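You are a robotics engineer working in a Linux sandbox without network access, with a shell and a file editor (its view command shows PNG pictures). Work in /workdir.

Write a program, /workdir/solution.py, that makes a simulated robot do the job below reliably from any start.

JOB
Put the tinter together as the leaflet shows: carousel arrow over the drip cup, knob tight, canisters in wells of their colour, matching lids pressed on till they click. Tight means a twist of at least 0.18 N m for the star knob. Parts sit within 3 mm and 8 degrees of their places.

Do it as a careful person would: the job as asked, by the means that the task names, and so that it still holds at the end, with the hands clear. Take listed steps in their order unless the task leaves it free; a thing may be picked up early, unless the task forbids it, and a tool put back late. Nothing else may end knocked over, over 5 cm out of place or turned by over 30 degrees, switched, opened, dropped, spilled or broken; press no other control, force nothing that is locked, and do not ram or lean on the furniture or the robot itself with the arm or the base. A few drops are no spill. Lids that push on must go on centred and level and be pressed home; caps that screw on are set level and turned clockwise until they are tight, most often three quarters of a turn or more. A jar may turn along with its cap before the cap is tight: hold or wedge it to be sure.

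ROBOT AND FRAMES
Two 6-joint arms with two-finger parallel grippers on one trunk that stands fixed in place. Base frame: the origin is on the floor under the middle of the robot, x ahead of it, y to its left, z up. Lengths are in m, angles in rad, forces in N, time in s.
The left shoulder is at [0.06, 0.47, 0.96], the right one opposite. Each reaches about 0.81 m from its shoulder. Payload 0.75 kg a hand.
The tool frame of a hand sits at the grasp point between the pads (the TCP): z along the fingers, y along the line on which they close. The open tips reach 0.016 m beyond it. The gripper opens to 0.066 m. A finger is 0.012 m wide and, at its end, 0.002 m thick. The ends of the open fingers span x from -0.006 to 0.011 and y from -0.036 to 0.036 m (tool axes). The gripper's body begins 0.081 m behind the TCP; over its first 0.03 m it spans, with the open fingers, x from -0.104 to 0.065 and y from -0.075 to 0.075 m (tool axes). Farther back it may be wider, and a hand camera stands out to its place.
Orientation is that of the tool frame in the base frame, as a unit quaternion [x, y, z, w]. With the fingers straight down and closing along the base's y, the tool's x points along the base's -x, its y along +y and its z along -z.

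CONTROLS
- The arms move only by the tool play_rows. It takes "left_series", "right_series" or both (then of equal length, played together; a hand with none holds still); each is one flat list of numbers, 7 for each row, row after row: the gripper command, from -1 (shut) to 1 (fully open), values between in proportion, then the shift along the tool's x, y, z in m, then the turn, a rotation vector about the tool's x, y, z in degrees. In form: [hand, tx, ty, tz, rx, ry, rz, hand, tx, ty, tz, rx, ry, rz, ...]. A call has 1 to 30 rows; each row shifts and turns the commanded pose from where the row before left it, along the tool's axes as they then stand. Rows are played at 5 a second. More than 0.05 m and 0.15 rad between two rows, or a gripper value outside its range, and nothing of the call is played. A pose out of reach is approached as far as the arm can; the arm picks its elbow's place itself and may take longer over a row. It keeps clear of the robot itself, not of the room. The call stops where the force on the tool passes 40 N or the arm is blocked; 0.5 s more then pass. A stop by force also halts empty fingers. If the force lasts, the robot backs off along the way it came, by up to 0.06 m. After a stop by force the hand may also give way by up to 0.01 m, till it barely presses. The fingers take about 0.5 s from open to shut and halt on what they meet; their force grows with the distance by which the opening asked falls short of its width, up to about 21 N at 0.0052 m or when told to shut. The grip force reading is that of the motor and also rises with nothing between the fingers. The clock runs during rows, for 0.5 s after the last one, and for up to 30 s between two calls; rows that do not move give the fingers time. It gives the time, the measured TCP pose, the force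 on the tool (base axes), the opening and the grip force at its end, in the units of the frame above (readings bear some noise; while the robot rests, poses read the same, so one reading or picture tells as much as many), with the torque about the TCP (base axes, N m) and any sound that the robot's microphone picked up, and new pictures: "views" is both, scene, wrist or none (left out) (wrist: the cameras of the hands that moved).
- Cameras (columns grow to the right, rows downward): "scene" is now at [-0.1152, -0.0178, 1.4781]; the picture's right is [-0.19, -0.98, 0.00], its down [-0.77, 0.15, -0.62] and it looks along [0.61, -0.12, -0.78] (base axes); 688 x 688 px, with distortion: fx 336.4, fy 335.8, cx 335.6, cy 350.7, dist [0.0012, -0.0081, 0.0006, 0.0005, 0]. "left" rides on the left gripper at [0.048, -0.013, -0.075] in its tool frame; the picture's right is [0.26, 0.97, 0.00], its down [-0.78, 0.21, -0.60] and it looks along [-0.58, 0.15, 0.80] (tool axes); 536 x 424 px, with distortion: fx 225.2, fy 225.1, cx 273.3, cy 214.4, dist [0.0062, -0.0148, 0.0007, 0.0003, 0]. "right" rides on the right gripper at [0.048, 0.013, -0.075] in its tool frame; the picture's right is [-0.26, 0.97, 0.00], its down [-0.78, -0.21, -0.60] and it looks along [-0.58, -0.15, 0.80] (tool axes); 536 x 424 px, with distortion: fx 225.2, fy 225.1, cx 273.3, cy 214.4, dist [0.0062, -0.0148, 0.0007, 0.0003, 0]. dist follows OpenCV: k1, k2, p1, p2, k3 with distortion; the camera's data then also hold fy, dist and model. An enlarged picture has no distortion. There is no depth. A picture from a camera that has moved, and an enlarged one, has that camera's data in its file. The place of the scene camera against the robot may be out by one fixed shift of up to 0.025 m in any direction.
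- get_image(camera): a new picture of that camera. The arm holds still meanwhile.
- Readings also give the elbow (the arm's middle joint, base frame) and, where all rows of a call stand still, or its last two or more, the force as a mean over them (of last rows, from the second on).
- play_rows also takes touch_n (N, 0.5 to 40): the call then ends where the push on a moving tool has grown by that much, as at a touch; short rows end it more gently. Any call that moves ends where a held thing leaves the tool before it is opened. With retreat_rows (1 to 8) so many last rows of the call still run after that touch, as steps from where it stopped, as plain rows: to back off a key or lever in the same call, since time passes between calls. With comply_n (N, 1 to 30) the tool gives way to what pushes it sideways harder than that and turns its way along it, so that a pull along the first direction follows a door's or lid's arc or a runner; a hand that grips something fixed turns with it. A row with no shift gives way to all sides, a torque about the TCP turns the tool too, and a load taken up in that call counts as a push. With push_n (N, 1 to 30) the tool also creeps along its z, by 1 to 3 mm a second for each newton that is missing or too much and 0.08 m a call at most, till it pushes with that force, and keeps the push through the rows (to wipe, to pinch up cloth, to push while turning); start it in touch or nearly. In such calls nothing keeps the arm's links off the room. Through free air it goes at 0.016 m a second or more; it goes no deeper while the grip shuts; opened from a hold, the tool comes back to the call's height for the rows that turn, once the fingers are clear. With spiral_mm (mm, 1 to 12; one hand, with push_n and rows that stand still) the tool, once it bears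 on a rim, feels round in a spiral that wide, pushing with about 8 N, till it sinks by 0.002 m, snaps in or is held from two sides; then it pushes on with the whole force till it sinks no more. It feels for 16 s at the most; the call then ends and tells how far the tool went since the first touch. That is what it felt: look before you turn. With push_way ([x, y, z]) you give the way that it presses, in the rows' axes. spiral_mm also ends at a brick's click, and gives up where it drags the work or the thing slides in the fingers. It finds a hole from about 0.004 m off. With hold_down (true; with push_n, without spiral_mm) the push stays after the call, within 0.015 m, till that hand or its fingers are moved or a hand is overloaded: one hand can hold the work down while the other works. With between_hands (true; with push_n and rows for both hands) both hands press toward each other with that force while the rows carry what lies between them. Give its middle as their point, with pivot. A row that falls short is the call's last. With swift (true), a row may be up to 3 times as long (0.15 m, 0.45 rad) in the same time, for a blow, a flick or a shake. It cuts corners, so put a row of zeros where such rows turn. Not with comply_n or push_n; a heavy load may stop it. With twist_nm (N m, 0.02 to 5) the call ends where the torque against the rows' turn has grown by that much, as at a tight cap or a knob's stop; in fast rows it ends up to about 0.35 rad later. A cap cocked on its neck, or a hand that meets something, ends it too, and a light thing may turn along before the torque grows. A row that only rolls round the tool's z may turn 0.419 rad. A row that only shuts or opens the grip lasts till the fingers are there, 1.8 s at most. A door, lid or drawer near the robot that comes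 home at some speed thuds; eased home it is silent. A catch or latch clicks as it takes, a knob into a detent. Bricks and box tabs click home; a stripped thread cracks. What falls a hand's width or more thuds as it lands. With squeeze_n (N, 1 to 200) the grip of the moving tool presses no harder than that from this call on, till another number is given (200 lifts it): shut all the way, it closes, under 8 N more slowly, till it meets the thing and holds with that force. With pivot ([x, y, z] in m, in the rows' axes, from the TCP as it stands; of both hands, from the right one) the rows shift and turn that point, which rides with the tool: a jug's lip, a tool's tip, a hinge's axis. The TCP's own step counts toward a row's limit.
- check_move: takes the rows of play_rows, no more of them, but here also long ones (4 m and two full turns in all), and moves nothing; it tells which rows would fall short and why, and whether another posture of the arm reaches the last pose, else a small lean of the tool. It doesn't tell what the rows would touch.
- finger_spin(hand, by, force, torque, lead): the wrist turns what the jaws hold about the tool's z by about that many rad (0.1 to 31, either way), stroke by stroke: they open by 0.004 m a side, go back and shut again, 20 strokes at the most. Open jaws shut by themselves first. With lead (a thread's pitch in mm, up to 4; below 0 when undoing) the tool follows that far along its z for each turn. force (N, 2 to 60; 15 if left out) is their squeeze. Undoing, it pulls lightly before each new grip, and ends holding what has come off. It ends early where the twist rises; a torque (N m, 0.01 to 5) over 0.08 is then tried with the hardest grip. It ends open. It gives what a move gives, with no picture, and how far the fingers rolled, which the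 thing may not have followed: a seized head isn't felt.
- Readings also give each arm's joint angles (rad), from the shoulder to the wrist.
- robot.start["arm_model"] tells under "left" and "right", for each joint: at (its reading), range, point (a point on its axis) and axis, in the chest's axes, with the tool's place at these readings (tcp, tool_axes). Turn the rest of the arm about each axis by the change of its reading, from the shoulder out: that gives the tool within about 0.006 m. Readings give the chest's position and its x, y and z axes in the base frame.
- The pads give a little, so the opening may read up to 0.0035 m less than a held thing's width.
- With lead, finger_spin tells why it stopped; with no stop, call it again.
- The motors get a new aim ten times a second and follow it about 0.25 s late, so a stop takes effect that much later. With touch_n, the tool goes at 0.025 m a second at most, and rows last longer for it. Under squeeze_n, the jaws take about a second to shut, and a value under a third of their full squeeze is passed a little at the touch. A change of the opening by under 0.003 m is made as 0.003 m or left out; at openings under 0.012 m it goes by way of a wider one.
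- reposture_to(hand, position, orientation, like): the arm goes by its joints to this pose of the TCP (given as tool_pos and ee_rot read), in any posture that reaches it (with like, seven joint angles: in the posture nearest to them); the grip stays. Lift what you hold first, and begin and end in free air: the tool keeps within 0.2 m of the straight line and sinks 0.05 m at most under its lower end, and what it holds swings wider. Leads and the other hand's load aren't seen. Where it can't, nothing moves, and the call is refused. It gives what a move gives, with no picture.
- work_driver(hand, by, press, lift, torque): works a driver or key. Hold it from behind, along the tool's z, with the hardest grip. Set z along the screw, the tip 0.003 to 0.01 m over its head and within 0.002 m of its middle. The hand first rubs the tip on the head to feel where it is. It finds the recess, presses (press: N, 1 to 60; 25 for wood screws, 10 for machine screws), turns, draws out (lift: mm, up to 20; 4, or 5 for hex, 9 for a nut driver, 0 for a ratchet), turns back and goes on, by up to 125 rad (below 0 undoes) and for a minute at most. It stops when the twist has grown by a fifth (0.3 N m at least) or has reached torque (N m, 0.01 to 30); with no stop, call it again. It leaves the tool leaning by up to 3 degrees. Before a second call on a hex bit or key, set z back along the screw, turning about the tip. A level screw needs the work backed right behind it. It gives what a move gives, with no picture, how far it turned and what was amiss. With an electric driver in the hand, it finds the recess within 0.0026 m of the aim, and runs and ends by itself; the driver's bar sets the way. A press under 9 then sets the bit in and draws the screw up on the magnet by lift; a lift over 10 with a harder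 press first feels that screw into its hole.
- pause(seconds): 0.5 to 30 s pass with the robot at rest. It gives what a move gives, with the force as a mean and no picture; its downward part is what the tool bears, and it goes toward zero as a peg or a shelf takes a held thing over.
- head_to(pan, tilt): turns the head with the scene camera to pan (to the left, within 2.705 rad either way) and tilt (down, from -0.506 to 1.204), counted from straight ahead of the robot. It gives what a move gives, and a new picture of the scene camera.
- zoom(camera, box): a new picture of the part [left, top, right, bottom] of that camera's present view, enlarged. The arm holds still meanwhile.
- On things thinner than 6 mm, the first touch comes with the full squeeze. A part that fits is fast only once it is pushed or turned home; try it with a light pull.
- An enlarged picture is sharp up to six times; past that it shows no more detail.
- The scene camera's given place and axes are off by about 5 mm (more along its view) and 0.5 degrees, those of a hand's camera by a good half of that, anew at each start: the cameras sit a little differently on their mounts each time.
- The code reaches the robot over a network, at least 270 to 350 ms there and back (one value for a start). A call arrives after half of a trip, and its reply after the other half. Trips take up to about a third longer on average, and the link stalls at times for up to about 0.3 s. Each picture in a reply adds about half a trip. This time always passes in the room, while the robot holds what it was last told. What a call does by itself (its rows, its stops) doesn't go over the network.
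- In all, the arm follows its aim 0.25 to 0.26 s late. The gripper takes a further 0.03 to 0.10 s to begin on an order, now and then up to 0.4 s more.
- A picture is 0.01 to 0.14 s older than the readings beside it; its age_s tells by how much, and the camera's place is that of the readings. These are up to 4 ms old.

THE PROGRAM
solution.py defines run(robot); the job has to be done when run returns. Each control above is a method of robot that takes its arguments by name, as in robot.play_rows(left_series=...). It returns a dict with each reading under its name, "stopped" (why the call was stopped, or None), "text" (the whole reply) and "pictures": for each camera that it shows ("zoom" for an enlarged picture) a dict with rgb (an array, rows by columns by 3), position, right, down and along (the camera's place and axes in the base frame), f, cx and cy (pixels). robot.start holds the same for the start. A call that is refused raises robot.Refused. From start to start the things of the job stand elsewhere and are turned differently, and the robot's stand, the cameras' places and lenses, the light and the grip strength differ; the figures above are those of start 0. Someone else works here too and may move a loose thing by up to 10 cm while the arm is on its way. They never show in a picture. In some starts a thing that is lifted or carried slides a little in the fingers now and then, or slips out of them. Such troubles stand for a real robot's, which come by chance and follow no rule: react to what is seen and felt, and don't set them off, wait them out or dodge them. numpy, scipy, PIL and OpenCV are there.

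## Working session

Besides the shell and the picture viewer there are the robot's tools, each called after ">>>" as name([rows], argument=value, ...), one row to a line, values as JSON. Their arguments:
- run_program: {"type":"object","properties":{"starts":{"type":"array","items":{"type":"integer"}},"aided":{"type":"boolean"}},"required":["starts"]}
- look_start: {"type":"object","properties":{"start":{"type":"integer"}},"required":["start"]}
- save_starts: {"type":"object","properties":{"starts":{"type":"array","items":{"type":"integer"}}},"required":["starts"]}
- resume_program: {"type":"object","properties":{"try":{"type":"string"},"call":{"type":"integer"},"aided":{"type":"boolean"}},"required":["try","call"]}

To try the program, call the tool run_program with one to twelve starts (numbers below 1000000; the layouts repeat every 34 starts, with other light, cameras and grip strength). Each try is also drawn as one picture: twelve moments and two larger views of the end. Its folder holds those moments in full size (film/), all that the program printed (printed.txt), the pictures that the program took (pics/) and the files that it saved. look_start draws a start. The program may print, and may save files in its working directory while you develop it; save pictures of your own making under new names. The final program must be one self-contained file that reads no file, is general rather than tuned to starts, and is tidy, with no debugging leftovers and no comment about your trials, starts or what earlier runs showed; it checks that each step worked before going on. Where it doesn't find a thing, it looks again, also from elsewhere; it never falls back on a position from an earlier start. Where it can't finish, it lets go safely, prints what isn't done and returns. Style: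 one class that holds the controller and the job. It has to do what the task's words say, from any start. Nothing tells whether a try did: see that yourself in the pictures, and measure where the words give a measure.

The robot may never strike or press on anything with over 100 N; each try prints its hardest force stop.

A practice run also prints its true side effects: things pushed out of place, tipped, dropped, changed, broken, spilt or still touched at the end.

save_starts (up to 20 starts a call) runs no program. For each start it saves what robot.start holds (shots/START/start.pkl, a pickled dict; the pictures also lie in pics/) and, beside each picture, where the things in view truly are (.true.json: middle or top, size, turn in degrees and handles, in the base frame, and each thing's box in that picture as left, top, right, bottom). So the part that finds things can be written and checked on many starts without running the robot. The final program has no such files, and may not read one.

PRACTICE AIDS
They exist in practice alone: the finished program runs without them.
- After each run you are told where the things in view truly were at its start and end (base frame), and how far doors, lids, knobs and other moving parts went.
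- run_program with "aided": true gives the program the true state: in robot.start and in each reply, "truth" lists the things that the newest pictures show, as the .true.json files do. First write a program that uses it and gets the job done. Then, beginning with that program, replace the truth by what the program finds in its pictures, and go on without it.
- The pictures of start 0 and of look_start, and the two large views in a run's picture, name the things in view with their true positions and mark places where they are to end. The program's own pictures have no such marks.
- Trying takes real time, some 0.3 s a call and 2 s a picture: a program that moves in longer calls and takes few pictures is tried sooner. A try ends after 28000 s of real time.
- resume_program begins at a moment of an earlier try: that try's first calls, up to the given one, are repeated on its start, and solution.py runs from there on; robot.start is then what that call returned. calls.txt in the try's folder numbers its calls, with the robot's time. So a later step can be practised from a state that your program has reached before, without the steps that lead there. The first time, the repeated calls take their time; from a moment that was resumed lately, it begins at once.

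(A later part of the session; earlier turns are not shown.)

```bash
cd /workdir && cat src/d_search.py src/e_arm.py
```

```text
# ---------------------------------------------------------------- finding parts on the table

def panorama(views):
    """One wide view from several enlargements by the same camera."""
    first = views[0]
    camera, corners = first.given, []
    for view in views:
        height, width = view.blind.shape
        ways = rays(view, view.given, [(0, 0), (width, 0), (0, height), (width, height)])
        corners.append(project(first, camera, camera[:3, 3] + ways))
    low, high = np.min(corners, (0, 1)), np.max(corners, (0, 1))
    width, height = (high - low).astype(int)
    whole = Record(rgb=np.zeros((height, width, 3), np.float32), blind=np.ones((height, width), np.uint8),
                   focal=first.focal, centre=first.centre - low, given=camera, slopes={})
    for view, corner in zip(views, corners):
        frame = np.float32([(0, 0), (1, 0), (0, 1), (1, 1)]) * np.float32(view.blind.shape[::-1])
        warp = cv2.getPerspectiveTransform(frame, np.float32(corner - low))
        new = (cv2.warpPerspective(1 - view.blind, warp, (width, height)) > 0) & (whole.blind > 0)
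        rgb = cv2.warpPerspective(view.rgb, warp, (width, height))
        if np.any(whole.blind == 0):
            both = (cv2.warpPerspective(1 - view.blind, warp, (width, height)) > 0) & ~new
            rgb *= whole.rgb[both].mean(0) / rgb[both].mean(0) if both.any() else 1
        whole.rgb[new], whole.blind[new] = rgb[new], 0
    return whole


def table_spots(pitch, ahead=(0.17, 0.86), aside=(-0.78, 0.60)):
    x, y = np.meshgrid(np.arange(*ahead, pitch), np.arange(*aside, pitch))
    return np.c_[x.ravel(), y.ravel(), np.full(x.size, TABLE_Z)]


def tint(rgb):
    """Hue and brightness, on scales where a difference of 1 means another paint."""
    rgb = np.asarray(rgb, np.float32) + 12
    light = rgb.sum(-1, keepdims=True)
    return np.concatenate([rgb / light / 0.1, np.log(light) / 0.75], -1)


def resemblance(seen, expected):
    """0 to 1: how alike two tints are."""
    return 1 / (1 + 0.7 * np.sum((seen - expected) ** 2, -1)) ** 2


def sampled(image, pixels):
    column, row = np.moveaxis(np.clip(pixels + 0.5, 0, np.array(image.shape[1::-1]) - 1).astype(int), -1, 0)
    return image[row, column]


def balance(view, camera):
    """Gives the view its tints, corrected for exposure and colour cast by the colour of the table."""
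    rgb = np.where(view.blind[..., None], np.nan, view.rgb)
    table = np.nanmedian(sampled(rgb, project(view, camera, table_spots(0.01, (0.28, 0.76), (-0.6, 0.5)))), 0)
    view.tints = tint(rgb * (PAINT['table'] / table))


def cleared(view, camera, known):
    """The view with the known things, and all that lies beyond the table, painted over in the table's tint."""
    bare = np.uint8(resemblance(view.tints, tint(PAINT['table'])) > 0.6)
    bare = cv2.morphologyEx(bare, cv2.MORPH_OPEN, np.ones((int(view.focal[0] / 25),) * 2, np.uint8))
    table = cv2.fillConvexPoly(0 * bare, cv2.convexHull(cv2.findNonZero(bare)), 1) if bare.any() else bare
    grid = np.mgrid[1:bare.shape[1]:3, 1:bare.shape[0]:3].T
    owner = cast(known, camera[:3, 3], rays(view, camera, grid.reshape(-1, 2)))[2].reshape(grid.shape[:2])
    free = cv2.resize(cv2.erode(np.uint8(owner < 0), None), bare.shape[::-1], interpolation=cv2.INTER_NEAREST) & table & ~view.blind
    return Record(**{**vars(view), 'tints': np.where(free[..., None], view.tints, tint(PAINT['table']))})


def patch_round(view, camera, thing, count=56):
    """A square grid of pixels that covers the body."""
    middle = carry(thing.pose, thing.shape.middle)
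    half = 1.2 * thing.shape.reach * view.focal[0] / carry(inverse(camera), middle)[2]
    steps = np.linspace(-half, half, count)
    return project(view, camera, middle) + np.stack(np.meshgrid(steps, steps), -1).reshape(-1, 2)


def telling(tints):
    """Which of these tints can be told from the table's."""
    return resemblance(tints, tint(PAINT['table'])) < 0.5


def swatches(view, camera, thing, count=56):
    """Points on a body, the more the more telling its paint, points just round it, and the tints expected there."""
    ways = rays(view, camera, patch_round(view, camera, thing, count))
    depth, colour, owner = cast([thing], camera[:3, 3], ways)
    apart, nearest = distance_transform_edt(owner.reshape(count, count) < 0, return_indices=True)
    points = camera[:3, 3] + ways * depth.reshape(count, count)[tuple(nearest)].reshape(-1, 1)
    dice, tints = np.random.default_rng(0), tint(colour)
    weights = telling(tints) * (1 - resemblance(tints, tint(PAINT['table']))) ** 2
    inside = dice.choice(len(ways), (24, 3), p=weights / weights.sum(dtype=float))
    chosen = np.c_[inside, dice.choice(np.flatnonzero((apart > 1.5) & (apart < 4)), 24)].ravel()
    return points[chosen], tints[chosen]


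def likely_poses(view, camera, name, rest, yaws, spots):
    """Yields poses on the table for a shape that rests like this, first those whose colours best suit the picture.

    A yaw of None stands for a round shape."""
    eye, scored = camera[:3, 3], []
    bearings = np.arctan2(*(spots - eye)[:, 1::-1].T)
    middle = np.linalg.norm(project(view, camera, spots) - np.array(view.blind.shape[::-1]) / 2, axis=1).argmin()
    for yaw in yaws:
        turns = bearings if yaw is None else np.full(len(spots), yaw)
        stand = upright(spots[middle], turns[middle])
        points, tints = swatches(view, camera, body(name, stand @ rest))
        left = np.arange(len(spots))
        for used in (16, len(points)):
            left = left[:len(spots) // 15 + 200] if used > 16 else left
            x, y, z = carry(inverse(stand), points[:used]).T
            c, s = np.cos(turns[left, None]), np.sin(turns[left, None])
            places = spots[left, None] + np.stack([c * x - s * y, s * x + c * y, z + 0 * c], -1)
            alike = resemblance(sampled(view.tints, project(view, camera, places)), tints[:used])
            shown = np.sum(~np.isnan(alike), 1)
            scores = np.nansum(np.log(0.05 + alike), 1) / np.maximum(shown, 1) - 9 * (shown < 0.35 * used)
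            left, scores = left[np.argsort(-scores)], np.sort(scores)[::-1]
        scored.append(np.c_[scores, spots[left], turns[left]])
    scored = np.vstack(scored)
    while len(scored):
        best = scored[scored[:, 0].argmax()]
        yield upright(best[1:4], best[4]) @ rest
        turned = (np.abs(wrapped(scored[:, 4] - best[4])) > 35 * DEG) & lies(rest)
        scored = scored[turned | (np.linalg.norm(scored[:, 1:4] - best[1:4], axis=1) > 0.022)]


def best_turn(view, camera, known, thing, trust=0):
    """The turn about its own axis at which a body's edges best suit the picture; trust counts in favour of none."""
    scores, period = {}, TURN_PERIOD[thing.kind]
    for turn in wrapped(np.arange(0, period, 4 * DEG), period):
        trial = body(thing.name, spun(thing.pose, turn))
        edges = visible_edges(view, camera, known + [trial], [len(known)], 2.5)
        gaps, likes = match_edges(view, edges, 3)
        scores[turn] = np.sum(likes / (1 + (gaps / 2) ** 2) - 0.2) + trust * (turn == 0)
    return max(scores, key=scores.get)


def best_roll(view, camera, thing):
    """The pose of a lying body, rolled about its own axis to where its colours best suit the picture."""
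    pixels = patch_round(view, camera, thing)
    seen, ways = sampled(view.tints, pixels), rays(view, camera, pixels)
    frames = [spun(thing.pose, turn) for turn in np.arange(0, 360, 6) * DEG]
    return max((frame for frame in frames if frame[2, 0] > -0.42), key=lambda frame: np.nansum(
        np.log(0.05 + resemblance(seen, tint(cast([body(thing.name, frame)], camera[:3, 3], ways)[1])))))


def turned_over(thing):
    return thing.pose @ flipped(2 * thing.shape.half[2] / MM)


def other_side_shows(view, camera, thing):
    """About 0 where the picture shows a body shaded as it stands on the map, and 1 where as it would be if turned over."""
    pixels = patch_round(view, camera, thing, 80)
    _, (this, that), owners = zip(*(cast([Record(pose=frame, shape=SHAPES[thing.name])], camera[:3, 3], rays(view, camera, pixels))
                                    for frame in (thing.pose, turned_over(thing))))
    inside = cv2.erode(np.uint8(np.min(owners, 0) == 0).reshape(80, 80), None).ravel() > sampled(view.blind, pixels)
    if inside.sum() < 50:
        return 0.0
    seen, other = ((tone(rgb) - tone(this))[inside] for rgb in (sampled(view.rgb, pixels), that))
    return np.sum(seen * (other - other.mean(0))) / np.sum((other - other.mean(0)) ** 2)


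def tumbled(thing):
    """How far a lying part may be from where it was taken to be; it may be propped on something."""
    axis = thing.pose[:3, 2]
    return spread(2.5, 3, 0.2, 2, 1.5, 4, about_z(np.arctan2(axis[1], axis[0])))


def refitted(view, camera, known, thing):
    """A copy of a standing body, fitted anew as one that may be some millimetres off and turned, or perched on its seat."""
    trial, doubt = body(thing.name, thing.pose), spread(3, 3, 4, 3, 3, 5) if thing.seat else spread(3, 3, 0, 0, 0, 5)
    bodies, index = known + [trial], len(known)
    edges = visible_edges(view, camera, bodies, [index])
    trial.pose = nudged(trial.pose, rough_step(view, camera, edges, trial.pose[:3, 3], doubt))
    for reaches in ((7, 4), (4, 2, 2)):
        if trial.kind in TURN_PERIOD:
            trial.pose = spun(trial.pose, best_turn(view, camera, known, trial))
        fit([view], camera, FIXED, bodies, {index: doubt}, reaches)
    return trial


def colour_support(view, camera, bodies, index):
    """How well the picture shows the body's colours where they differ from the table's."""
    pixels = patch_round(view, camera, bodies[index], 40)
    _, colour, owner = cast(bodies, camera[:3, 3], rays(view, camera, pixels))
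    seen = sampled(view.tints, pixels)
    own = (owner == index) & telling(tint(colour)) & ~np.isnan(seen[:, 0])
    return resemblance(seen[own], tint(colour[own])).sum() / max(own.sum(), 5)


def cover(view, camera, thing):
    """The share that a body covers of what isn't table in the picture round it."""
    pixels = patch_round(view, camera, thing)
    strange = telling(sampled(view.tints, pixels))
    return np.sum(cast([thing], camera[:3, 3], rays(view, camera, pixels))[2][strange] == 0) / max(strange.sum(), 1)


def in_view(view, camera, spots):
    return spots[np.all(np.abs(project(view, camera, spots) / view.blind.shape[::-1] - 0.5) < 0.5, 1)]


def score(view, camera, bodies, index):
    thing = bodies[index]
    return thing.support * min(thing.seen / 17, 1) * colour_support(view, camera, bodies, index)


def search_fallen(view, camera, known, name, count):
    """Fallen bodies of this name that the view may show beside the known ones, with scores."""
    kind, found = name.split()[-1], []
    view, spots = cleared(view, camera, known), in_view(view, camera, table_spots(0.003))
    strange = cv2.blur(np.float32(telling(view.tints)), (int(view.focal[0] / 50),) * 2)
    spots = spots[sampled(strange, project(view, camera, spots + 0.018 * UP)) > 0.2]
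    for rest in FALLEN.get(kind, []) if len(spots) else []:
        for frame in islice(likely_poses(view, camera, name, rest, HEADINGS[::2] if lies(rest) else [None], spots), 3 * count + 5):
            thing = body(name, frame)
            bodies, index, doubt = known + [thing], len(known), tumbled(thing) if lies(rest) else spread(3, 3, 0, 0, 0, 5)
            edges = visible_edges(view, camera, bodies, [index], 3)
            thing.pose = nudged(frame, rough_step(view, camera, edges, frame[:3, 3], 1.5 * doubt))
            fit([view], camera, FIXED, bodies, {index: doubt}, (4, 2))
            if kind in TURN_PERIOD and thing.support > 0.25 and not (kind == 'canister' and lies(rest)):
                thing.pose = best_roll(view, camera, thing)
                fit([view], camera, FIXED, bodies, {index: doubt}, (3, 2))
            if (plain := score(view, camera, bodies, index)) > 0.14:
                thing.score = plain * cover(view, camera, thing)
                found.append(thing)
    return found


def search(view, camera, known, name, count):
    """Standing bodies of this name that the view may show beside the known ones, with scores."""
    kind, large = name.split()[-1], SHAPES[name].reach > 0.08
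    spots = table_spots(0.007, (0.6, 0.86), (-0.25, 0.35)) if kind == 'leaflet' else table_spots(0.007 if large else 0.003)
    spots, rest = in_view(view, camera, spots), pose(UP * 6 * MM * (kind == 'plunger'))
    yaws = {'leaflet': range(-20, 21, 5), 'base': range(-40, 41, 10), 'carousel': range(0, 360, 20)}.get(kind)
    found, doubt = [], spread(12, 12, 0, 0, 0, 6) if large else spread(3, 3, 0, 0, 0, 5)
    frames = likely_poses(view, camera, name, rest, [None] if yaws is None else np.array(yaws) * DEG, spots)
    free = (frame for frame in frames if not any(clash(body(name, frame), other) for other in known))
    for frame in islice(free, 2 * count + 3):
        thing = body(name, frame)
        bodies, index = known + [thing], len(known)
        if large:
            edges = visible_edges(view, camera, bodies, [index], 3)
            thing.pose = nudged(frame, rough_step(view, camera, edges, frame[:3, 3], doubt))
        fit([view], camera, FIXED, bodies, {index: doubt}, (6, 3, 2))
        if yaws is None and kind in TURN_PERIOD and thing.support > 0.3:
            thing.pose = spun(thing.pose, best_turn(view, camera, known, thing))
            fit([view], camera, FIXED, bodies, {index: doubt}, (3, 2))
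        thing.score = score(view, camera, bodies, index)
        found.append(thing)
    return [thing for thing in found if thing.score > (0.05 if large else 0.15)]


def best_apart(found, known, count):
    """The likeliest of the bodies that were found, so far as they clash with nothing."""
    chosen = []
    for thing in sorted(found, key=lambda other: -other.score):
        if len(chosen) < count and not any(clash(thing, other) for other in known + chosen):
            chosen.append(thing)
    return chosen


def clash(one, other):
    """Whether the middle of one body lies within the other's bounds, or nearly."""
    if (one.kind, other.kind) == ('plunger', 'rack') or lies(one.pose) and stands(other.pose) and one.name != other.name:
        return False
    gaps = carry(inverse(other.pose) @ one.pose, one.shape.middle * UP) - other.shape.middle
    depth = one.shape.half[2] if stands(one.pose) and stands(other.pose) else 0.008
    return np.all(np.abs(gaps) < other.shape.half * [0.7, 0.7, 1] + [0.008, 0.008, depth])

# ---------------------------------------------------------------- arm geometry

SOFTNESS = np.array([15, 2.8, 3.0, 14, 8, 0]) * 1e-3
FRICTION = np.array([5, 3, 7, 2.4, 1.9, 4.7]) * 1e-3
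FIRST_DOUBT = block_diag(np.eye(6) * 2.3 * DEG, spread(14, 14, 5, .7, .7, .7), spread(1.5, 1.5, 1.5, .7, .7, .7)) ** 2
DRIFT = block_diag(np.eye(6) * 0.04 * DEG, spread(.5, .5, .4, 0, 0, 0), spread(0, 0, 0, .08, .08, .08)) ** 2


def leaning(heading, lean):
    """Tool axes for fingers that lean out toward the heading and close level, the camera on top."""
    return about_z(heading + np.pi) @ about_y(np.pi + lean)


def linkage(model, chest):
    """Lengths and limits of an arm from the robot's own model; its dummy third joint is left out."""
    points, at = np.array(model['point']), model['at']
    upper = points[3] - points[1]
    return Record(shoulder=points[1] + chest, sense=np.sign(model['axis'][0][2]), upper=np.linalg.norm(upper),
                  crook=np.arcsin(np.cross(UP, upper) @ model['axis'][1] / np.linalg.norm(upper)) - at[1],
                  fore=np.linalg.norm(points[5] - points[3]), hand=np.linalg.norm(model['tcp'] - points[5]),
                  limits=np.delete(model['range'], 2, 0))


def forward(link, q):
    """Tool pose, elbow and wrist for six joint angles."""
    waist = about_z(link.sense * q[0])
    elbow = link.shoulder + waist @ about_y(q[1] + link.crook) @ UP * link.upper
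    fore = waist @ about_y(q[1] + q[2])
    wrist = elbow + fore @ UP * link.fore
    axes = fore @ about_z(link.sense * q[3]) @ about_y(q[4]) @ about_z(link.sense * q[5])
    return pose(wrist + axes @ UP * link.hand, axes), elbow, wrist


def joints_for(link, tool):
    """Joint angles for a tool pose, one set for each way to hold the wrist; none if it is out of reach."""
    reach = tool[:3, 3] - tool[:3, 2] * link.hand - link.shoulder
    span = np.linalg.norm(reach)
    if not 0.12 < span < link.upper + link.fore:
        return []
    waist, slope = np.arctan2(reach[1], reach[0]), np.arccos(reach[2] / span)
    upper = slope - np.arccos((span ** 2 + link.upper ** 2 - link.fore ** 2) / (2 * span * link.upper))
    fore = slope + np.arccos((span ** 2 + link.fore ** 2 - link.upper ** 2) / (2 * span * link.fore))
    rest = (about_z(waist) @ about_y(fore)).T @ tool[:3, :3]
    rolls = link.sense * np.array([np.arctan2(rest[1, 2], rest[0, 2]), np.arctan2(rest[2, 1], -rest[2, 0])])
    start, pitch = [link.sense * waist, upper - link.crook, fore - upper + link.crook], np.arccos(np.clip(rest[2, 2], -1, 1))
    return [np.array([*start, rolls[0], pitch, rolls[1]]),
            np.array([*start, wrapped(rolls[0] + np.pi), -pitch, wrapped(rolls[1] + np.pi)])]


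def nearest(postures, like):
    if not postures:
        raise RuntimeError('a pose is out of reach')
    return min((like + wrapped(q - like) for q in postures), key=lambda q: np.abs(q - like).sum())


def true_tool(arm, q, error=None):
    """Where the tool truly is at these readings, given the errors of the joints, the mounting and the hand."""
    error = arm.error if error is None else error
    return nudged(forward(arm.link, q + error[:6])[0], error[6:12], arm.link.shoulder) @ nudged(np.eye(4), error[12:])


def readings_for(arm, tool):
    """The joint readings at which the tool truly has this pose."""
    mounting = nudged(np.eye(4), arm.error[6:12], arm.link.shoulder)
    nominal = inverse(mounting) @ tool @ inverse(nudged(np.eye(4), arm.error[12:]))
    return [q - arm.error[:6] for q in joints_for(arm.link, nominal)]


def calibrate(arm, slopes, camera, covariance):
    """Kalman update of the arm's errors from where its camera was found to be."""
    expected = slopes @ arm.doubt @ slopes.T
    gain = arm.doubt @ slopes.T @ np.linalg.inv(expected)
    for _ in range(3):
        arm.error = arm.error + gain @ step_between(true_tool(arm, arm.joints) @ arm.mount, camera)
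    arm.doubt = arm.doubt - gain @ (expected - covariance) @ gain.T


def give_and_friction(link, q, load):
    """How far the soft joints give under gravity and a downward load on the tool, and how far friction holds them back."""
    def energy(angles):
        tool, elbow, wrist = forward(link, angles)
        hand = 0.8 * (wrist[2] + 0.08 * tool[2, 2]) + 0.12 * carry(tool, (-0.05, 0, -0.11))[2]
        return 9.81 * (0.75 * elbow[2] + 0.35 * wrist[2] + hand) + load * tool[2, 3]

    torques = (energy(q) - np.array([energy(q + change) for change in 1e-4 * np.eye(6)])) / 1e-4
    return SOFTNESS * torques, FRICTION + [0, 1.27e-3 * abs(torques[1]), 0, 0, 0, 0]


def strain(link, q, load):
    """A cost for nearing the torque, about 12 N m, at which the shoulder can no longer lift."""
    return (max(abs(give_and_friction(link, q, load)[0][1]) / SOFTNESS[1] - 11, 0) / 0.35) ** 2


def awkwardness(link, q):
    """A cost for nearness to joint limits, a straight elbow or a straight wrist; infinite if too near."""
    margins = np.minimum(q - link.limits[:, 0], link.limits[:, 1] - q)
    margins = np.r_[margins - 0.06, q[2] - link.crook - 0.3, abs(q[4]) - 0.2]
    return np.sum((0.08 / (margins + 0.04)) ** 2) if margins.min() > 0 else np.inf


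# ---------------------------------------------------------------- room for the hand

def skin(corners, pitch):
    """Points over the faces of the convex solid round the corners (mm)."""
    points = []
    for triangle in corners[ConvexHull(corners).simplices]:
        count = int(np.ptp(triangle, axis=0).max() / pitch * 2) + 1
        points += [np.array([i, j, count - i - j]) @ triangle / count for i in range(count + 1) for j in range(count + 1 - i)]
    cells = np.unique(np.round(np.array(points) / pitch), axis=0, return_index=True)[1]
    return np.vstack([corners, np.array(points)[cells]]) * MM


FINGER_SKIN = np.vstack([skin(FINGER, 9), skin(KNUCKLE, 14)])
HAND_SKIN = np.vstack([skin(np.array(list(product(*sides)), float), 16) for sides in (
    [(-35, 35), (-85, 85), (-130, -68)], [(-104, -30), (-30, 30), (-140, -81)], [(30, 65), (-40, 40), (-115, -75)])])
PAD, FINGERTIP = np.array([4, 0, 10]) * MM, FINGER[0] * MM


def hand_points(arm, q, opening):
    """Points (x, y, z, radius) that fill out the hand and the forearm.

    The fingertips count as a little higher than they are: they are meant to come near what a part stands on."""
    tool = true_tool(arm, q)
    fingers = np.vstack([(FINGER_SKIN + [0, opening / 2, 0]) * [1, side, 1] for side in (1, -1)])
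    raised = np.outer(np.clip(0.4 * fingers[:, 2] + 4 * MM, 0, 8 * MM), UP)
    points = np.vstack([carry(tool, fingers) + raised, carry(tool, HAND_SKIN)])
    _, elbow, wrist = forward(arm.link, q + arm.error[:6])
    limb = np.vstack([np.linspace(elbow, wrist, 9), np.linspace(wrist, carry(tool, [0, 0, -0.13]), 3)])
    return np.vstack([np.c_[points, np.zeros(len(points))], np.c_[limb, np.full(len(limb), 0.045)]])


def gaps_to(bodies, points):
    """The least distance of the points (x, y, z, radius) from each body, and last from the table.

    The room under the carousel counts as taken, since hands come from above."""
    places, radii = points[:, :3], points[:, 3]
    gaps = np.full(len(bodies), 0.05)
    for index, thing in enumerate(bodies):
        local = carry(inverse(thing.pose), places)
        near = np.all(np.abs(local - thing.shape.middle) < thing.shape.half + 0.05 + radii[:, None], 1)
        if near.any():
            x, y, z = local[near].T[:, :, None]
            cx, cy, r0, z0, r1, z1 = thing.shape.faces[thing.shape.faces[:, 5] > thing.shape.faces[:, 3], :6].T
            below = z0 - z - (0.07 if thing.kind == 'carousel' else 0)
            apart = [np.maximum(np.hypot(x - cx, y - cy) - np.maximum(r0, r1), np.maximum(below, z - z1))]
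            apart += [np.max(local[near] @ normals.T - offsets, 1)[:, None] for normals, offsets, _ in thing.shape.prisms]
            gaps[index] = min(0.05, np.min(np.hstack(apart).min(1) - radii[near]))
    return np.r_[gaps, np.min(places[:, 2] - radii) - TABLE_Z]
```

```bash
cd /workdir && cat src/f_plan.py
```

```text
# ---------------------------------------------------------------- choosing grasps

LEANS, EITHER_LEAN = np.arange(0, 61, 10) * DEG, np.arange(-60, 61, 10) * DEG
STEEP_LEANS, ANY_LEAN = np.array([-50, -40, 40, 50]) * DEG, HEADINGS - 170 * DEG
SHOVING_LEANS = np.array([-55, -45, -30, -10, 10, 30, 40]) * DEG
HOVER, LIFT, RACK_DEPTH, KNOB_PITCH, LID_SNAP = 20 * MM, 45 * MM, 24 * MM, 1.25 * MM, 3 * MM
WAYSIDE = (0.3, 0.0)
STOCK = {'carousel': 1, 'base': 1, 'leaflet': 1, **{f'{paint} {kind}': 1 for kind in ('canister', 'lid') for paint in WELL_ANGLES},
         'cup': 1, 'stirrer': 4, 'plunger': 4, 'knob': 1, 'spacer': 1}
STEPS = [[('cup', 'base')], [('carousel', 'base')], [('spacer', 'carousel')], [('knob', 'base')],
         [(paint + ' canister', 'carousel') for paint in WELL_ANGLES],
         *([(name.format(paint), paint + ' canister') for paint in WELL_ANGLES] for name in ('stirrer', '{} lid', 'plunger'))]
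LOOSE, SEATED, UNSURE = spread(1.2, 1.2, 0, 0, 0, 3), spread(.5, .5, 0, 0, 0, .5), spread(1, 1, 2, 1, 1, 1)


def is_loose(thing):
    """Whether this is a part that has yet to be fitted."""
    return thing.kind in HANDLING and (thing.seat is None or thing.seat.wayside)


def shows(thing):
    """Whether pictures can tell if this is in its place; the black parts show too little in their seats."""
    return not (thing.seat and thing.kind in ('knob', 'stirrer'))


def is_watched(thing):
    """Whether this is a part that may get out of place and that shows well enough to tell."""
    return is_loose(thing) and shows(thing) or thing.kind in ('canister', 'lid', 'plunger')


def play_of(thing):
    """How far a thing may be from where the map has it; a stirrer shows too little in its canister to be corrected."""
    if thing.kind == 'trunk' or thing.kind == 'stirrer' and thing.seat:
        return FIXED
    if thing.seat:
        return UNSURE if thing.seat.wayside and thing.kind != 'plunger' and shows(thing) else SEATED
    if lies(thing.pose):
        return tumbled(thing) / 2
    return SEATED if thing.kind == 'base' else LOOSE


def grasp_on(part, lean, heading):
    """The tool's pose in the frame of the part that it holds."""
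    axes = leaning(heading, lean)
    return pose(part.handling.height * UP - axes @ PAD, axes)


def grasps_at(arm, part, frame, rise, obstacles, leans=LEANS):
    """Rows (cost, lean, heading, six joints) for the ways to hold a part at the frame and to lift it by rise."""
    rows = []
    obstacles = [other for other in obstacles
                 if np.linalg.norm(other.pose[:2, 3] - frame[:2, 3]) < 0.25 + other.shape.reach]
    for lean, heading in product(leans, HEADINGS):
        tool = frame @ grasp_on(part, lean, heading)
        slant, roll = np.arccos(np.clip(-tool[2, 2], -1, 1)), np.arcsin(abs(tool[2, 1]) * 0.999)
        if slant > 65 * DEG or roll > 35 * DEG:
            continue
        high = readings_for(arm, shifted(tool, rise * UP))
        for q in readings_for(arm, tool) if high else []:
            cost = max(awkwardness(arm.link, q), awkwardness(arm.link, nearest(high, q)))
            if cost < np.inf:
                gaps = gaps_to(obstacles, hand_points(arm, q, part.handling.opening))
                if gaps.min() > 3 * MM:
                    cost += np.sum((7 * MM / gaps) ** 2) + ((slant - 30 * DEG) / (25 * DEG)) ** 2 + (roll / (15 * DEG)) ** 2
                    rows.append([cost + strain(arm.link, q, part.handling.weight), lean, heading, *q])
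    return np.array(rows).reshape(-1, 9)


def best_pair(takes, puts, period):
    """The cheapest way to take a part that also serves to put it down: cost, take, put.

    Without a period the part may be put down at any turn."""
    if not len(takes) or not len(puts):
        return np.inf, None, None
    change = takes[:, None] - puts
    costs = takes[:, :1] + puts[:, 0] + 0.15 * np.sum(change[..., 6:] ** 2, -1)
    costs[np.abs(change[..., 1]) > DEG] = np.inf
    if period:
        costs[np.abs(wrapped(change[..., 2])) > DEG] = np.inf
    take, put = np.unravel_index(costs.argmin(), costs.shape)
    return costs[take, put], takes[take], puts[put]


def cheapest(moves):
    return min(moves, key=lambda move: move.cost, default=Record(cost=np.inf))


def seat_on(host, name):
    """Where a part of this name comes to rest on its host before it is fastened, and how deep it enters there."""
    kind, angle = name.split()[-1], WELL_ANGLES.get(name.split()[0], 0)
    place = {'cup': (RING_OFFSET, 0, 8), 'carousel': (0, 0, 70), 'spacer': (0, 0, 34), 'knob': (0, 0, 120.4),
             'canister': (WELL_RADIUS * np.cos(angle), WELL_RADIUS * np.sin(angle), 6.4),
             'stirrer': (0, 0, 4), 'lid': (0, 0, 70.8), 'plunger': (BARREL_OFFSET, 0, 3)}[kind]
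    local = upright(np.array(place) * MM, angle * (kind == 'canister'))
    return Record(wayside=False, host=host, local=local, mouths=HANDLING[kind].mouths, depth=HANDLING[kind].mouths[0])


def perch(seat):
    """The same seat for a part that does not count as fitted there."""
    return Record(**{**vars(seat), 'wayside': True})


def seat_at(frame, depth=0.0):
    """A place on the table, or this deep in the rack, where a part rests for a while."""
    return Record(wayside=True, host=None, local=frame, mouths=[depth] if depth else [], depth=depth)


def home_of(part):
    """The seat that a part has now."""
    return part.seat or seat_at(part.pose, RACK_DEPTH * (part.kind == 'plunger' and stands(part.pose)))


def lift_for(part):
    """How high a part has to be lifted to come well clear of its seat."""
    return max(LIFT, home_of(part).depth + HOVER)


def pose_of(seat):
    return seat.local if seat.host is None else seat.host.pose @ seat.local


def finished_top(base):
    """The carousel and what stands on it, as they will be at the end."""
    bodies = [body('carousel', base.pose @ seat_on(base, 'carousel').local)]
    for paint in WELL_ANGLES:
        canister = body(paint + ' canister', bodies[0].pose @ seat_on(bodies[0], paint + ' canister').local)
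        bodies += [canister] + [body(name, canister.pose @ seat_on(canister, name).local) for name in ('stirrer', paint + ' lid', 'plunger')]
    return bodies


def rim_points(part, frame):
    """Points (x, y, z, radius) along the edges of the part at this pose."""
    points = carry(frame, np.vstack([outline(part.shape, eye, 10 * MM)[0] for eye in np.eye(3)[:2]]))
    return np.c_[points, np.zeros(len(points))]


def shoves(part):
    """Yields strokes of a fingertip along the table: start, end, and the pose in which each should leave the part."""
    walls = ConvexHull(rim_points(part, part.pose)[:, :2]).equations
    middle, radius = carry(part.pose, part.shape.middle), part.shape.reach / 2
    for heading, share in product(HEADINGS[::2], (-0.8, 0, 0.8) if lies(part.pose) else [0]):
        way, motion = about_z(heading)[:, 0], np.eye(4)
        aim = middle + share * part.shape.half[2] * part.pose[:3, 2]
        tips = [*aim[:2], TABLE_Z] + np.outer(np.arange(-0.2, 0.1, 2 * MM), way)
        tips = tips[np.argmax(np.max(tips[:, :2] @ walls[:, :2].T + walls[:, 2], 1) < 14 * MM):][:46]
        for count, tip in enumerate(tips):
            gaps, centre = walls @ [*carry(inverse(motion), tip)[:2], 1], carry(motion, middle)
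            force = (way - motion[:3, :2] @ walls[gaps.argmax(), :2]) / 2
            moment = np.cross(tip - centre, force)[2] / radius
            step = np.r_[force, 0, 0, moment / radius] * max(4 * MM - gaps.max(), 0) / (1 + moment ** 2)
            motion = nudged(motion, step, centre)
            if count in (25, 45):
                yield tips[0], tip, motion @ part.pose


def footprint(part):
    """The radius within which a standing part stays, however it is turned."""
    return np.max(np.abs(part.shape.middle[:2]) + part.shape.half[:2])
```

```bash
cd /workdir && cat src/g_robot.py
```

```text
# ---------------------------------------------------------------- the robot and its job

class Assembler:
    """Drives both arms, keeps the map of the table and works through the leaflet."""

    def __init__(self, robot):
        self.robot, self.things, self.arms = robot, [], []
        self.scene_error, self.last_seen, self.doubted = np.eye(4), {}, []
        self.sounds, self.twists, self.postures, self.shunned = '', [], [], []
        start = robot.start
        for name, side in (('left', 1), ('right', -1)):
            mount = inverse(self.read_tool(start, name)) @ view_of(start['pictures'][name]).given
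            self.arms.append(Record(
                name=name, link=linkage(start['arm_model'][name], np.array(start['chest position'])),
                rest=pose([0.34, 0.48 * side, 1.08], leaning(-50 * DEG * side, 45 * DEG)), parked=False,
                given_mount=mount, mount=mount,
                error=np.zeros(18), doubt=FIRST_DOUBT, bias=np.zeros(6), aim=None, jaws=1.0, held=None, grip=None))
        self.note(start)
        for arm in self.arms:
            self.reset_aim(arm)

    # ---- moving

    @staticmethod
    def read_tool(reply, name):
        return pose(reply[name + '_tool_pos'], Rotation.from_quat(reply[name + '_ee_rot']).as_matrix())

    def note(self, reply):
        """Takes the readings of a reply."""
        for arm in self.arms:
            rough = np.delete(reply[arm.name + '_joint angles'], 2)
            arm.joints = nearest(joints_for(arm.link, self.read_tool(reply, arm.name)) or [rough], rough)
            arm.width = reply[arm.name + '_gripper_width']
            self.follow(arm)
        return reply

    @staticmethod
    def follow(arm):
        arm.tool = true_tool(arm, arm.joints)
        if arm.held:
            arm.held.pose = arm.tool @ arm.grip

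    @staticmethod
    def aim_for(arm, q, way, push=0.0):
        """The joints to command so that the arm, moving this way and pushing down so hard, comes to rest at q."""
        give, friction = give_and_friction(arm.link, q, (arm.held.handling.weight if arm.held else 0) - push)
        return q - give + friction * np.clip(way / 2e-3, -1, 1) + arm.bias

    def reset_aim(self, arm):
        """Takes the commanded pose to be the one that holds the arm where it is."""
        arm.aim = forward(arm.link, self.aim_for(arm, arm.joints, np.zeros(6)))[0]

    @staticmethod
    def rows_to(arm, joints):
        """Rows that take the commanded pose to that of these joints."""
        start, goal, rows = arm.aim, forward(arm.link, joints)[0], []
        step = step_between(start, goal)
        count = int(max(np.linalg.norm(step[:3]) / 0.045, np.linalg.norm(step[3:]) / 0.145)) + 1
        for share in np.arange(1, count + 1) / count:
            change = inverse(arm.aim) @ nudged(start, step * share)
            rows.append([arm.jaws, *change[:3, 3], *rotation_vector(change) / DEG])
            arm.aim = nudged(start, step * share)
        return rows

    def moved(self, arm, reply):
        """Takes the reply to a move, and notices if the part has left the fingers."""
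        self.note(reply)
        arm.parked = False
        self.sounds += reply.get('heard') or ''
        if reply['stopped']:
            self.say('STOP', reply['stopped'])  # dev
            self.reset_aim(arm)
        if arm.held and ('left the tool' in (reply['stopped'] or '') or arm.width < arm.held.handling.width - 6 * MM):
            raise RuntimeError(f'the {self.lose(arm).name} slipped out of the fingers')
        return reply

    def lose(self, arm):
        """The hand's part has fallen: from right over a seat most likely onto that, otherwise anywhere. Returns it."""
        part, seat, arm.held = arm.held, arm.seat, None
        if seat.host and np.linalg.norm((part.pose - pose_of(seat))[:2, 3]) < 0.01:
            part.seat = perch(seat)
            settle(part, pose_of(seat))
        else:
            self.forget(part)
        return part

    def play(self, arm, rows, **options):
        for first in range(0, len(rows), 30):
            series = [float(value) for row in rows[first:first + 30] for value in row]
            reply = self.moved(arm, self.robot.play_rows(**{arm.name + '_series': series}, **options))
            if reply['stopped']:
                break
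        return reply

    def glide(self, arm, *goals, pace=0.02, push=0.0, free=True, **options):
        """Moves the tool through the goals on straight lines, by pace for each row. In free air it learns from the miss."""
        tool, q, rows = arm.tool, arm.joints, []
        for goal in goals:
            step = step_between(tool, goal)
            count = int(max(np.linalg.norm(step[:3]) / pace, np.linalg.norm(step[3:]) / 0.125)) + 1
            for share in np.arange(1, count + 1) / count:
                before, q = q, nearest(readings_for(arm, nudged(tool, step * share)), q)
                rows += self.rows_to(arm, self.aim_for(arm, q, (q - before) * count, push))
            tool = goal
        reply = self.play(arm, rows + [[arm.jaws, 0, 0, 0, 0, 0, 0]], **options)
        self.trace('glide', arm, q, (q - before) * count, free, goal)  # dev
        if free:
            if reply['stopped']:
                raise RuntimeError(f'the {arm.name} arm was stopped: {reply["stopped"]}')
            arm.bias = arm.bias + 0.3 * np.clip(q - arm.joints, -0.01, 0.01)
        return reply

    def press(self, arm, tool, force):
        """Bears down with this force at the tool pose and lets up again, all in one call so that no sound is missed."""
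        q = nearest(readings_for(arm, tool), arm.joints)
        pushes = force * np.array([0.2, 0.4, 0.55, 0.7, 0.8, 0.9, 1, 1, 1, 1, 0.6, 0.3, 0])
        self.play(arm, [row for push in pushes for row in self.rows_to(arm, self.aim_for(arm, q, np.zeros(6), push))])
        self.say('  pressed', force, self.sounds, step_between(tool, arm.tool) * 1e3)  # dev

    def set_jaws(self, arm, width, **options):
        arm.jaws = float(np.clip((width + 0.3 * MM) / (33 * MM) - 1, -1, 1)) if width else -1.0
        return self.play(arm, [[arm.jaws, 0, 0, 0, 0, 0, 0]], **options)

    def swing(self, arm, q):
        """Goes to q on a straight line of the joints; by rows where the robot finds no way by itself."""
        def lag():
            return np.linalg.norm(true_tool(arm, q)[:3, 3] - arm.tool[:3, 3])

        aim = self.aim_for(arm, q, q - arm.joints)
        tool = forward(arm.link, aim)[0]
        try:
            reply = self.robot.reposture_to(hand=arm.name, position=tool[:3, 3].tolist(), like=np.insert(aim, 2, 0).tolist(),
                                            orientation=Rotation.from_matrix(tool[:3, :3]).as_quat().tolist())
            arm.aim = tool
            self.moved(arm, reply)
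        except self.robot.Refused:
            self.say('refused', arm.joints * 10, q * 10)  # dev
            path = np.linspace(arm.joints, q, int(np.abs(q - arm.joints).max() / 0.1) + 2)[1:]
            reply = self.play(arm, [row for stop in path for row in self.rows_to(arm, self.aim_for(arm, stop, q - arm.joints))])
        if not reply['stopped'] and lag() > 0.03:
            reply = self.moved(arm, self.robot.pause(seconds=2))
        if reply['stopped'] or lag() > 0.03:
            raise RuntimeError(f'the {arm.name} arm was held up: {reply["stopped"]}')

    def room_at(self, arm, q):
        """The least gap between the arm, with what it holds, and anything else."""
        points = hand_points(arm, q, arm.width)
        if arm.held:
            points = np.vstack([points, rim_points(arm.held, true_tool(arm, q) @ arm.grip)])
        return gaps_to([thing for thing in self.things if thing is not arm.held], points).min()

    @staticmethod
    def raised(arm, q, height):
        """Joints with the tool this much higher: straight up where the arm reaches, else by lifting its shoulder."""
        for lift in np.linspace(0, height / 0.6, 5):
            tool = true_tool(arm, q - lift * np.eye(6)[1])
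            postures = readings_for(arm, pose(true_tool(arm, q)[:3, 3] + height * UP, tool[:3, :3]))
            if postures and awkwardness(arm.link, nearest(postures, q)) < np.inf and np.abs(nearest(postures, q) - q).max() < 1:
                return nearest(postures, q)
        return q - height / 0.6 * np.eye(6)[1]

    def rise(self, arm):
        """Lifts the empty hand clear of what it has worked on."""
        self.glide(arm, shifted(arm.tool, 0.01 * UP), true_tool(arm, self.raised(arm, arm.joints, LIFT)), pace=0.012)

    def travel(self, arm, goal):
        """Goes to the joints of the goal in short swings, by way of raised places where that is needed to keep well clear."""
        start = arm.joints
        ends = [(arm.tool, self.room_at(arm, start)), (true_tool(arm, goal), max(self.room_at(arm, goal), 0))]

        def clear(q, margin):
            steps = [(step_between(end, true_tool(arm, q)), room) for end, room in ends]
            wanted = min(0.75 * room - MM + 0.25 * max(np.linalg.norm(step[:2]) + 0.1 * np.linalg.norm(step[3:]) - 0.025, 0)
                         for step, room in steps)
            return self.room_at(arm, q) > min(wanted, margin)

        def divided(stops, pitch):
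            return [q for a, b in zip(stops, stops[1:]) for q in np.linspace(a, b, int(np.abs(b - a).max() / pitch) + 2)[1:]]

        heights = sorted(product((0, 0.04, 0.08, 0.13, 0.2, 0.3), repeat=2), key=lambda pair: sum(pair) + max(pair))
        for (margin, shares), (first, last) in product(((0.048, [1]), (0.025, [0.3, 0.6, 1])), heights):
            up, down = ([self.raised(arm, q, height * share) for share in shares if height]
                        for q, height in ((start, first), (goal, last)))
            stops = [start, *up, *down[::-1], goal]
            if all(clear(q, margin) for q in divided(stops, 0.03)):
                self.say('  travel', margin, first, last)  # dev
                for q in divided(stops, 1.4):
                    self.swing(arm, q)
                return
        raise RuntimeError(f'the {arm.name} arm has no free way')

    def other(self, arm):
        return self.arms[arm is self.arms[0]]

    def park(self, arm):
        if not arm.parked:
            self.travel(arm, min(readings_for(arm, arm.rest), key=lambda q: abs(q[3])))
            arm.parked = True

    # ---- seeing

    def picture(self, camera, box=None):
        if box is None:
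            return view_of(self.robot.get_image(camera=camera)['pictures'][camera])
        return view_of(self.robot.zoom(camera=camera, box=[float(edge) for edge in box])['pictures']['zoom'])

    def table_view(self):
        """The table as the scene camera shows it, in three enlargements."""
        wide = view_of(self.robot.start['pictures']['scene'])
        half, size = 0.36 * wide.focal[0], np.array(wide.blind.shape[::-1])
        middles = np.clip(project(wide, wide.given, [(0.5, y, 0.78) for y in (-0.05, 0.3, -0.4)]), half, size - half)
        return panorama([self.picture('scene', [*middle - half, *middle + half]) for middle in middles])

    def named(self, name):
        return [thing for thing in self.things if thing.name == name]

    def borne_by(self, host):
        return [thing for thing in self.things if thing.seat and thing.seat.host is host]

    def forget(self, thing):
        """Takes a thing off the map, together with what sat on it."""
        for other in self.borne_by(thing):
            self.forget(other)
        self.things = [other for other in self.things if other is not thing]
        self.last_seen[thing.name] = thing.pose[:3, 3]

    def doubt(self, thing):
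        """Takes a sighting off the map; only a hand's camera can bring it back."""
        self.doubted.append(thing)
        self.forget(thing)

    def seek(self, view, camera, names, doubted=()):
        """Adds the missing things of these names that the view shows, standing or fallen, except for doubted sightings."""
        for name in names:
            missing = STOCK[name] - len(self.named(name))
            found = search(view, camera, self.things, name, missing) if missing else []
            sure = best_apart([thing for thing in found if thing.score > 0.4 or name not in self.last_seen], self.things, missing)
            if len(sure) < missing:
                found += search_fallen(view, camera, self.things + sure, name, missing - len(sure))
            if name in self.last_seen and missing:  # dev
                self.say('  seek', name, *[(round(t.score, 2), np.round(t.pose[:3, 3], 3).tolist(), round(t.pose[2, 2], 1)) for t in sorted(found, key=lambda t: -t.score)[:4]])  # dev
            self.things += [thing for thing in best_apart(found, self.things, missing)
                            if not any(np.allclose(thing.pose[:3, 2:], other.pose[:3, 2:], atol=[0.2, 0.004]) for other in doubted)]

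    def map_afresh(self, view, camera):
        """Finds everything, and from that the camera's true pose."""
        for names in (('carousel', 'base'), STOCK):
            self.seek(view, camera, names)
            spreads = dict.fromkeys(range(len(self.things)), spread(20, 20, 0, 0, 0, 5))
            camera, _ = fit([view], camera, spread(0, 0, 15, .5, .5, 0), self.things, spreads, (5, 4, 3, 2))
        return camera

    def check_map(self, view, camera):
        """Forgets what is no longer in its place and notes what sits badly; returns the camera's true pose."""
        spreads = {index: play_of(thing) for index, thing in enumerate(self.things)}
        camera, _ = fit([view], camera, spread(1, 1, 1, .1, .1, .1), self.things, spreads, (3, 2))
        scores = [thing.support * colour_support(view, camera, self.things, index) for index, thing in enumerate(self.things)]
        for thing, score in list(zip(self.things, scores)):
            self.say('  survey', thing.name, int(thing.seen), thing.support, score, bool(thing.seat))  # dev
            thing.excused, thing.missed = thing.excused or thing.missed, False
            if is_watched(thing) and thing.seen > 12 and score < 0.12:
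                if score < 0.02 or not thing.seat:
                    self.forget(thing)
                elif not thing.fast and not self.borne_by(thing):
                    thing.seat = perch(thing.seat)
        return camera

    def survey(self):
        """Maps the table with both arms out of the way: keeps what is still in its place and seeks the rest."""
        for arm in self.arms:
            self.park(arm)
        view = self.table_view()
        camera = self.scene_error @ view.given
        balance(view, camera)
        camera = self.check_map(view, camera) if self.things else self.map_afresh(view, camera)
        self.scene_error = camera @ inverse(view.given)
        self.seek(view, camera, STOCK, self.doubted)
        places = [plunger.pose[:2, 3] for plunger in self.named('plunger') if stands(plunger.pose)]
        if len(places) > 1 and not self.named('rack'):
            along = np.linalg.svd(places - np.mean(places, 0))[2][0]
            self.things.append(body('rack', upright([*np.mean(places, 0), TABLE_Z], np.arctan2(along[1], along[0]) + np.pi / 2)))
        self.shown('survey', view, camera)  # dev

    def scout(self, name):
        """Looks for a missing thing with the hands' cameras: from over its last place first, then over the rest of the table."""
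        last = self.last_seen.get(name, np.array([0.5, 0, TABLE_Z]))
        spots = table_spots(0.22, (0.3, 0.8), (-0.55, 0.5))
        for spot in [last, *sorted(spots, key=lambda other: np.linalg.norm(other - last))]:
            aloft = body('cup', pose([*spot[:2], TABLE_Z + 0.2]))
            ways = [(way, arm) for arm in self.arms for way in grasps_at(arm, aloft, aloft.pose, 0, self.things, LEANS[3:])]
            if ways:
                way, arm = min(ways, key=lambda option: option[0][0])
                self.park(self.other(arm))
                self.set_jaws(arm, 66 * MM)
                self.travel(arm, way[3:])
                view, camera = self.look(arm)
                balance(view, camera)
                self.seek(view, camera, [name])
                self.shown('scout', view, camera)  # dev
                if len(self.named(name)) == STOCK[name]:
                    return

    def find_trunk(self):
        """Puts the robot's own trunk on the map, which is shifted against the base frame as the scene camera is."""
        view, trunk = view_of(self.robot.start['pictures']['scene']), body('trunk', np.eye(4))
        camera = self.scene_error @ view.given
        edges = visible_edges(view, camera, [trunk], [0])
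        trunk.pose = nudged(trunk.pose, rough_step(view, camera, edges, np.zeros(3), spread(15, 0, 0, 0, 0, 0)))
        self.say('trunk', trunk.pose[:3, 3] * 1e3)  # dev
        self.things.append(trunk)

    def find_camera(self, arm):
        """Finds how the hand's camera sits, and then where the arm truly is."""
        view = self.picture(arm.name)
        mount, support = find_mount(view, arm.mount, arm.width)
        self.say('mount', arm.name, step_between(arm.mount, mount) * 1e3, support)  # dev
        arm.mount = mount
        self.look(arm)

    def look(self, arm, unsure=None):
        """Corrects the arm, the things in view and the held part's place in the fingers from the hand's camera.

        The height and tilt of the unsure part are measured too. Returns the view and the camera's pose."""
        view = self.picture(arm.name)
        mask_fingers(view, arm.mount, arm.width)
        arm.joints = nearest(joints_for(arm.link, view.given @ inverse(arm.given_mount)) or [arm.joints], arm.joints)
        self.follow(arm)
        before = arm.tool @ arm.mount  # dev
        if not (arm.held and arm.held.handling.blinding):
            self.find_arm(arm, view, unsure)
        camera = arm.tool @ arm.mount
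        old = arm.held and arm.held.pose  # dev
        if arm.held:
            self.find_held(arm, view, camera)
        self.looked(arm, [view], before, camera, step_between(old, arm.held.pose) if arm.held else 0)  # dev
        return view, camera

    def find_arm(self, arm, view, unsure):
        """Fits the map to the view, learns the arm's errors from that and marks the parts that fail to show."""
        camera = arm.tool @ arm.mount
        arm.doubt = arm.doubt + DRIFT
        slopes = np.transpose([step_between(camera, true_tool(arm, arm.joints, arm.error + change) @ arm.mount)
                               for change in 1e-5 * np.eye(18)]) / 1e-5
        doubt = np.linalg.cholesky(slopes @ arm.doubt @ slopes.T)
        spreads = {index: UNSURE if thing is unsure else play_of(thing) for index, thing in enumerate(self.things)
                   if thing is not arm.held and thing.kind not in ('leaflet', 'trunk')}
        if np.linalg.norm(doubt[:3]) > 2 * MM:
            edges = visible_edges(view, camera, self.things, spreads)
            camera = nudged(camera, -rough_step(view, camera, edges, camera[:3, 3], doubt))
            if arm.held:
                arm.held.pose = camera @ inverse(arm.mount) @ arm.grip
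        camera, covariance = fit([view], camera, doubt, self.things, spreads, (7, 4, 2, 2))
        calibrate(arm, slopes, camera, covariance)
        self.follow(arm)
        for thing in self.things:
            thing.missed |= is_watched(thing) and thing is not arm.held and not thing.excused and thing.seen > 30 and thing.support < 0.05

    def find_held(self, arm, view, camera):
        """Measures how the part sits in the fingers; if it isn't seen where it was, it is sought farther down."""
        part, start, trials = arm.held, arm.held.pose, []
        axes = np.column_stack([np.cross(arm.tool[:3, 1], start[:3, 2]), arm.tool[:3, 1], start[:3, 2]])
        slide = spread(1.5, .4, 1, .3, 1, 2, axes, -part.handling.height * start[:3, 2])
        for drop in np.array([0, 3, 6, 9, 13, 18]) * MM:
            part.pose = shifted(start, -drop * UP)
            fit([view], camera, FIXED, self.things, {self.things.index(part): slide}, (7, 4, 2, 2))
            trials.append((part.support - 0.2 * (drop > 0), part.pose))
            if trials[0][0] > 0.5 or part.seen < 9:
                break
        part.pose = max(trials, key=lambda trial: trial[0])[1]
        arm.grip = inverse(arm.tool) @ part.pose
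```

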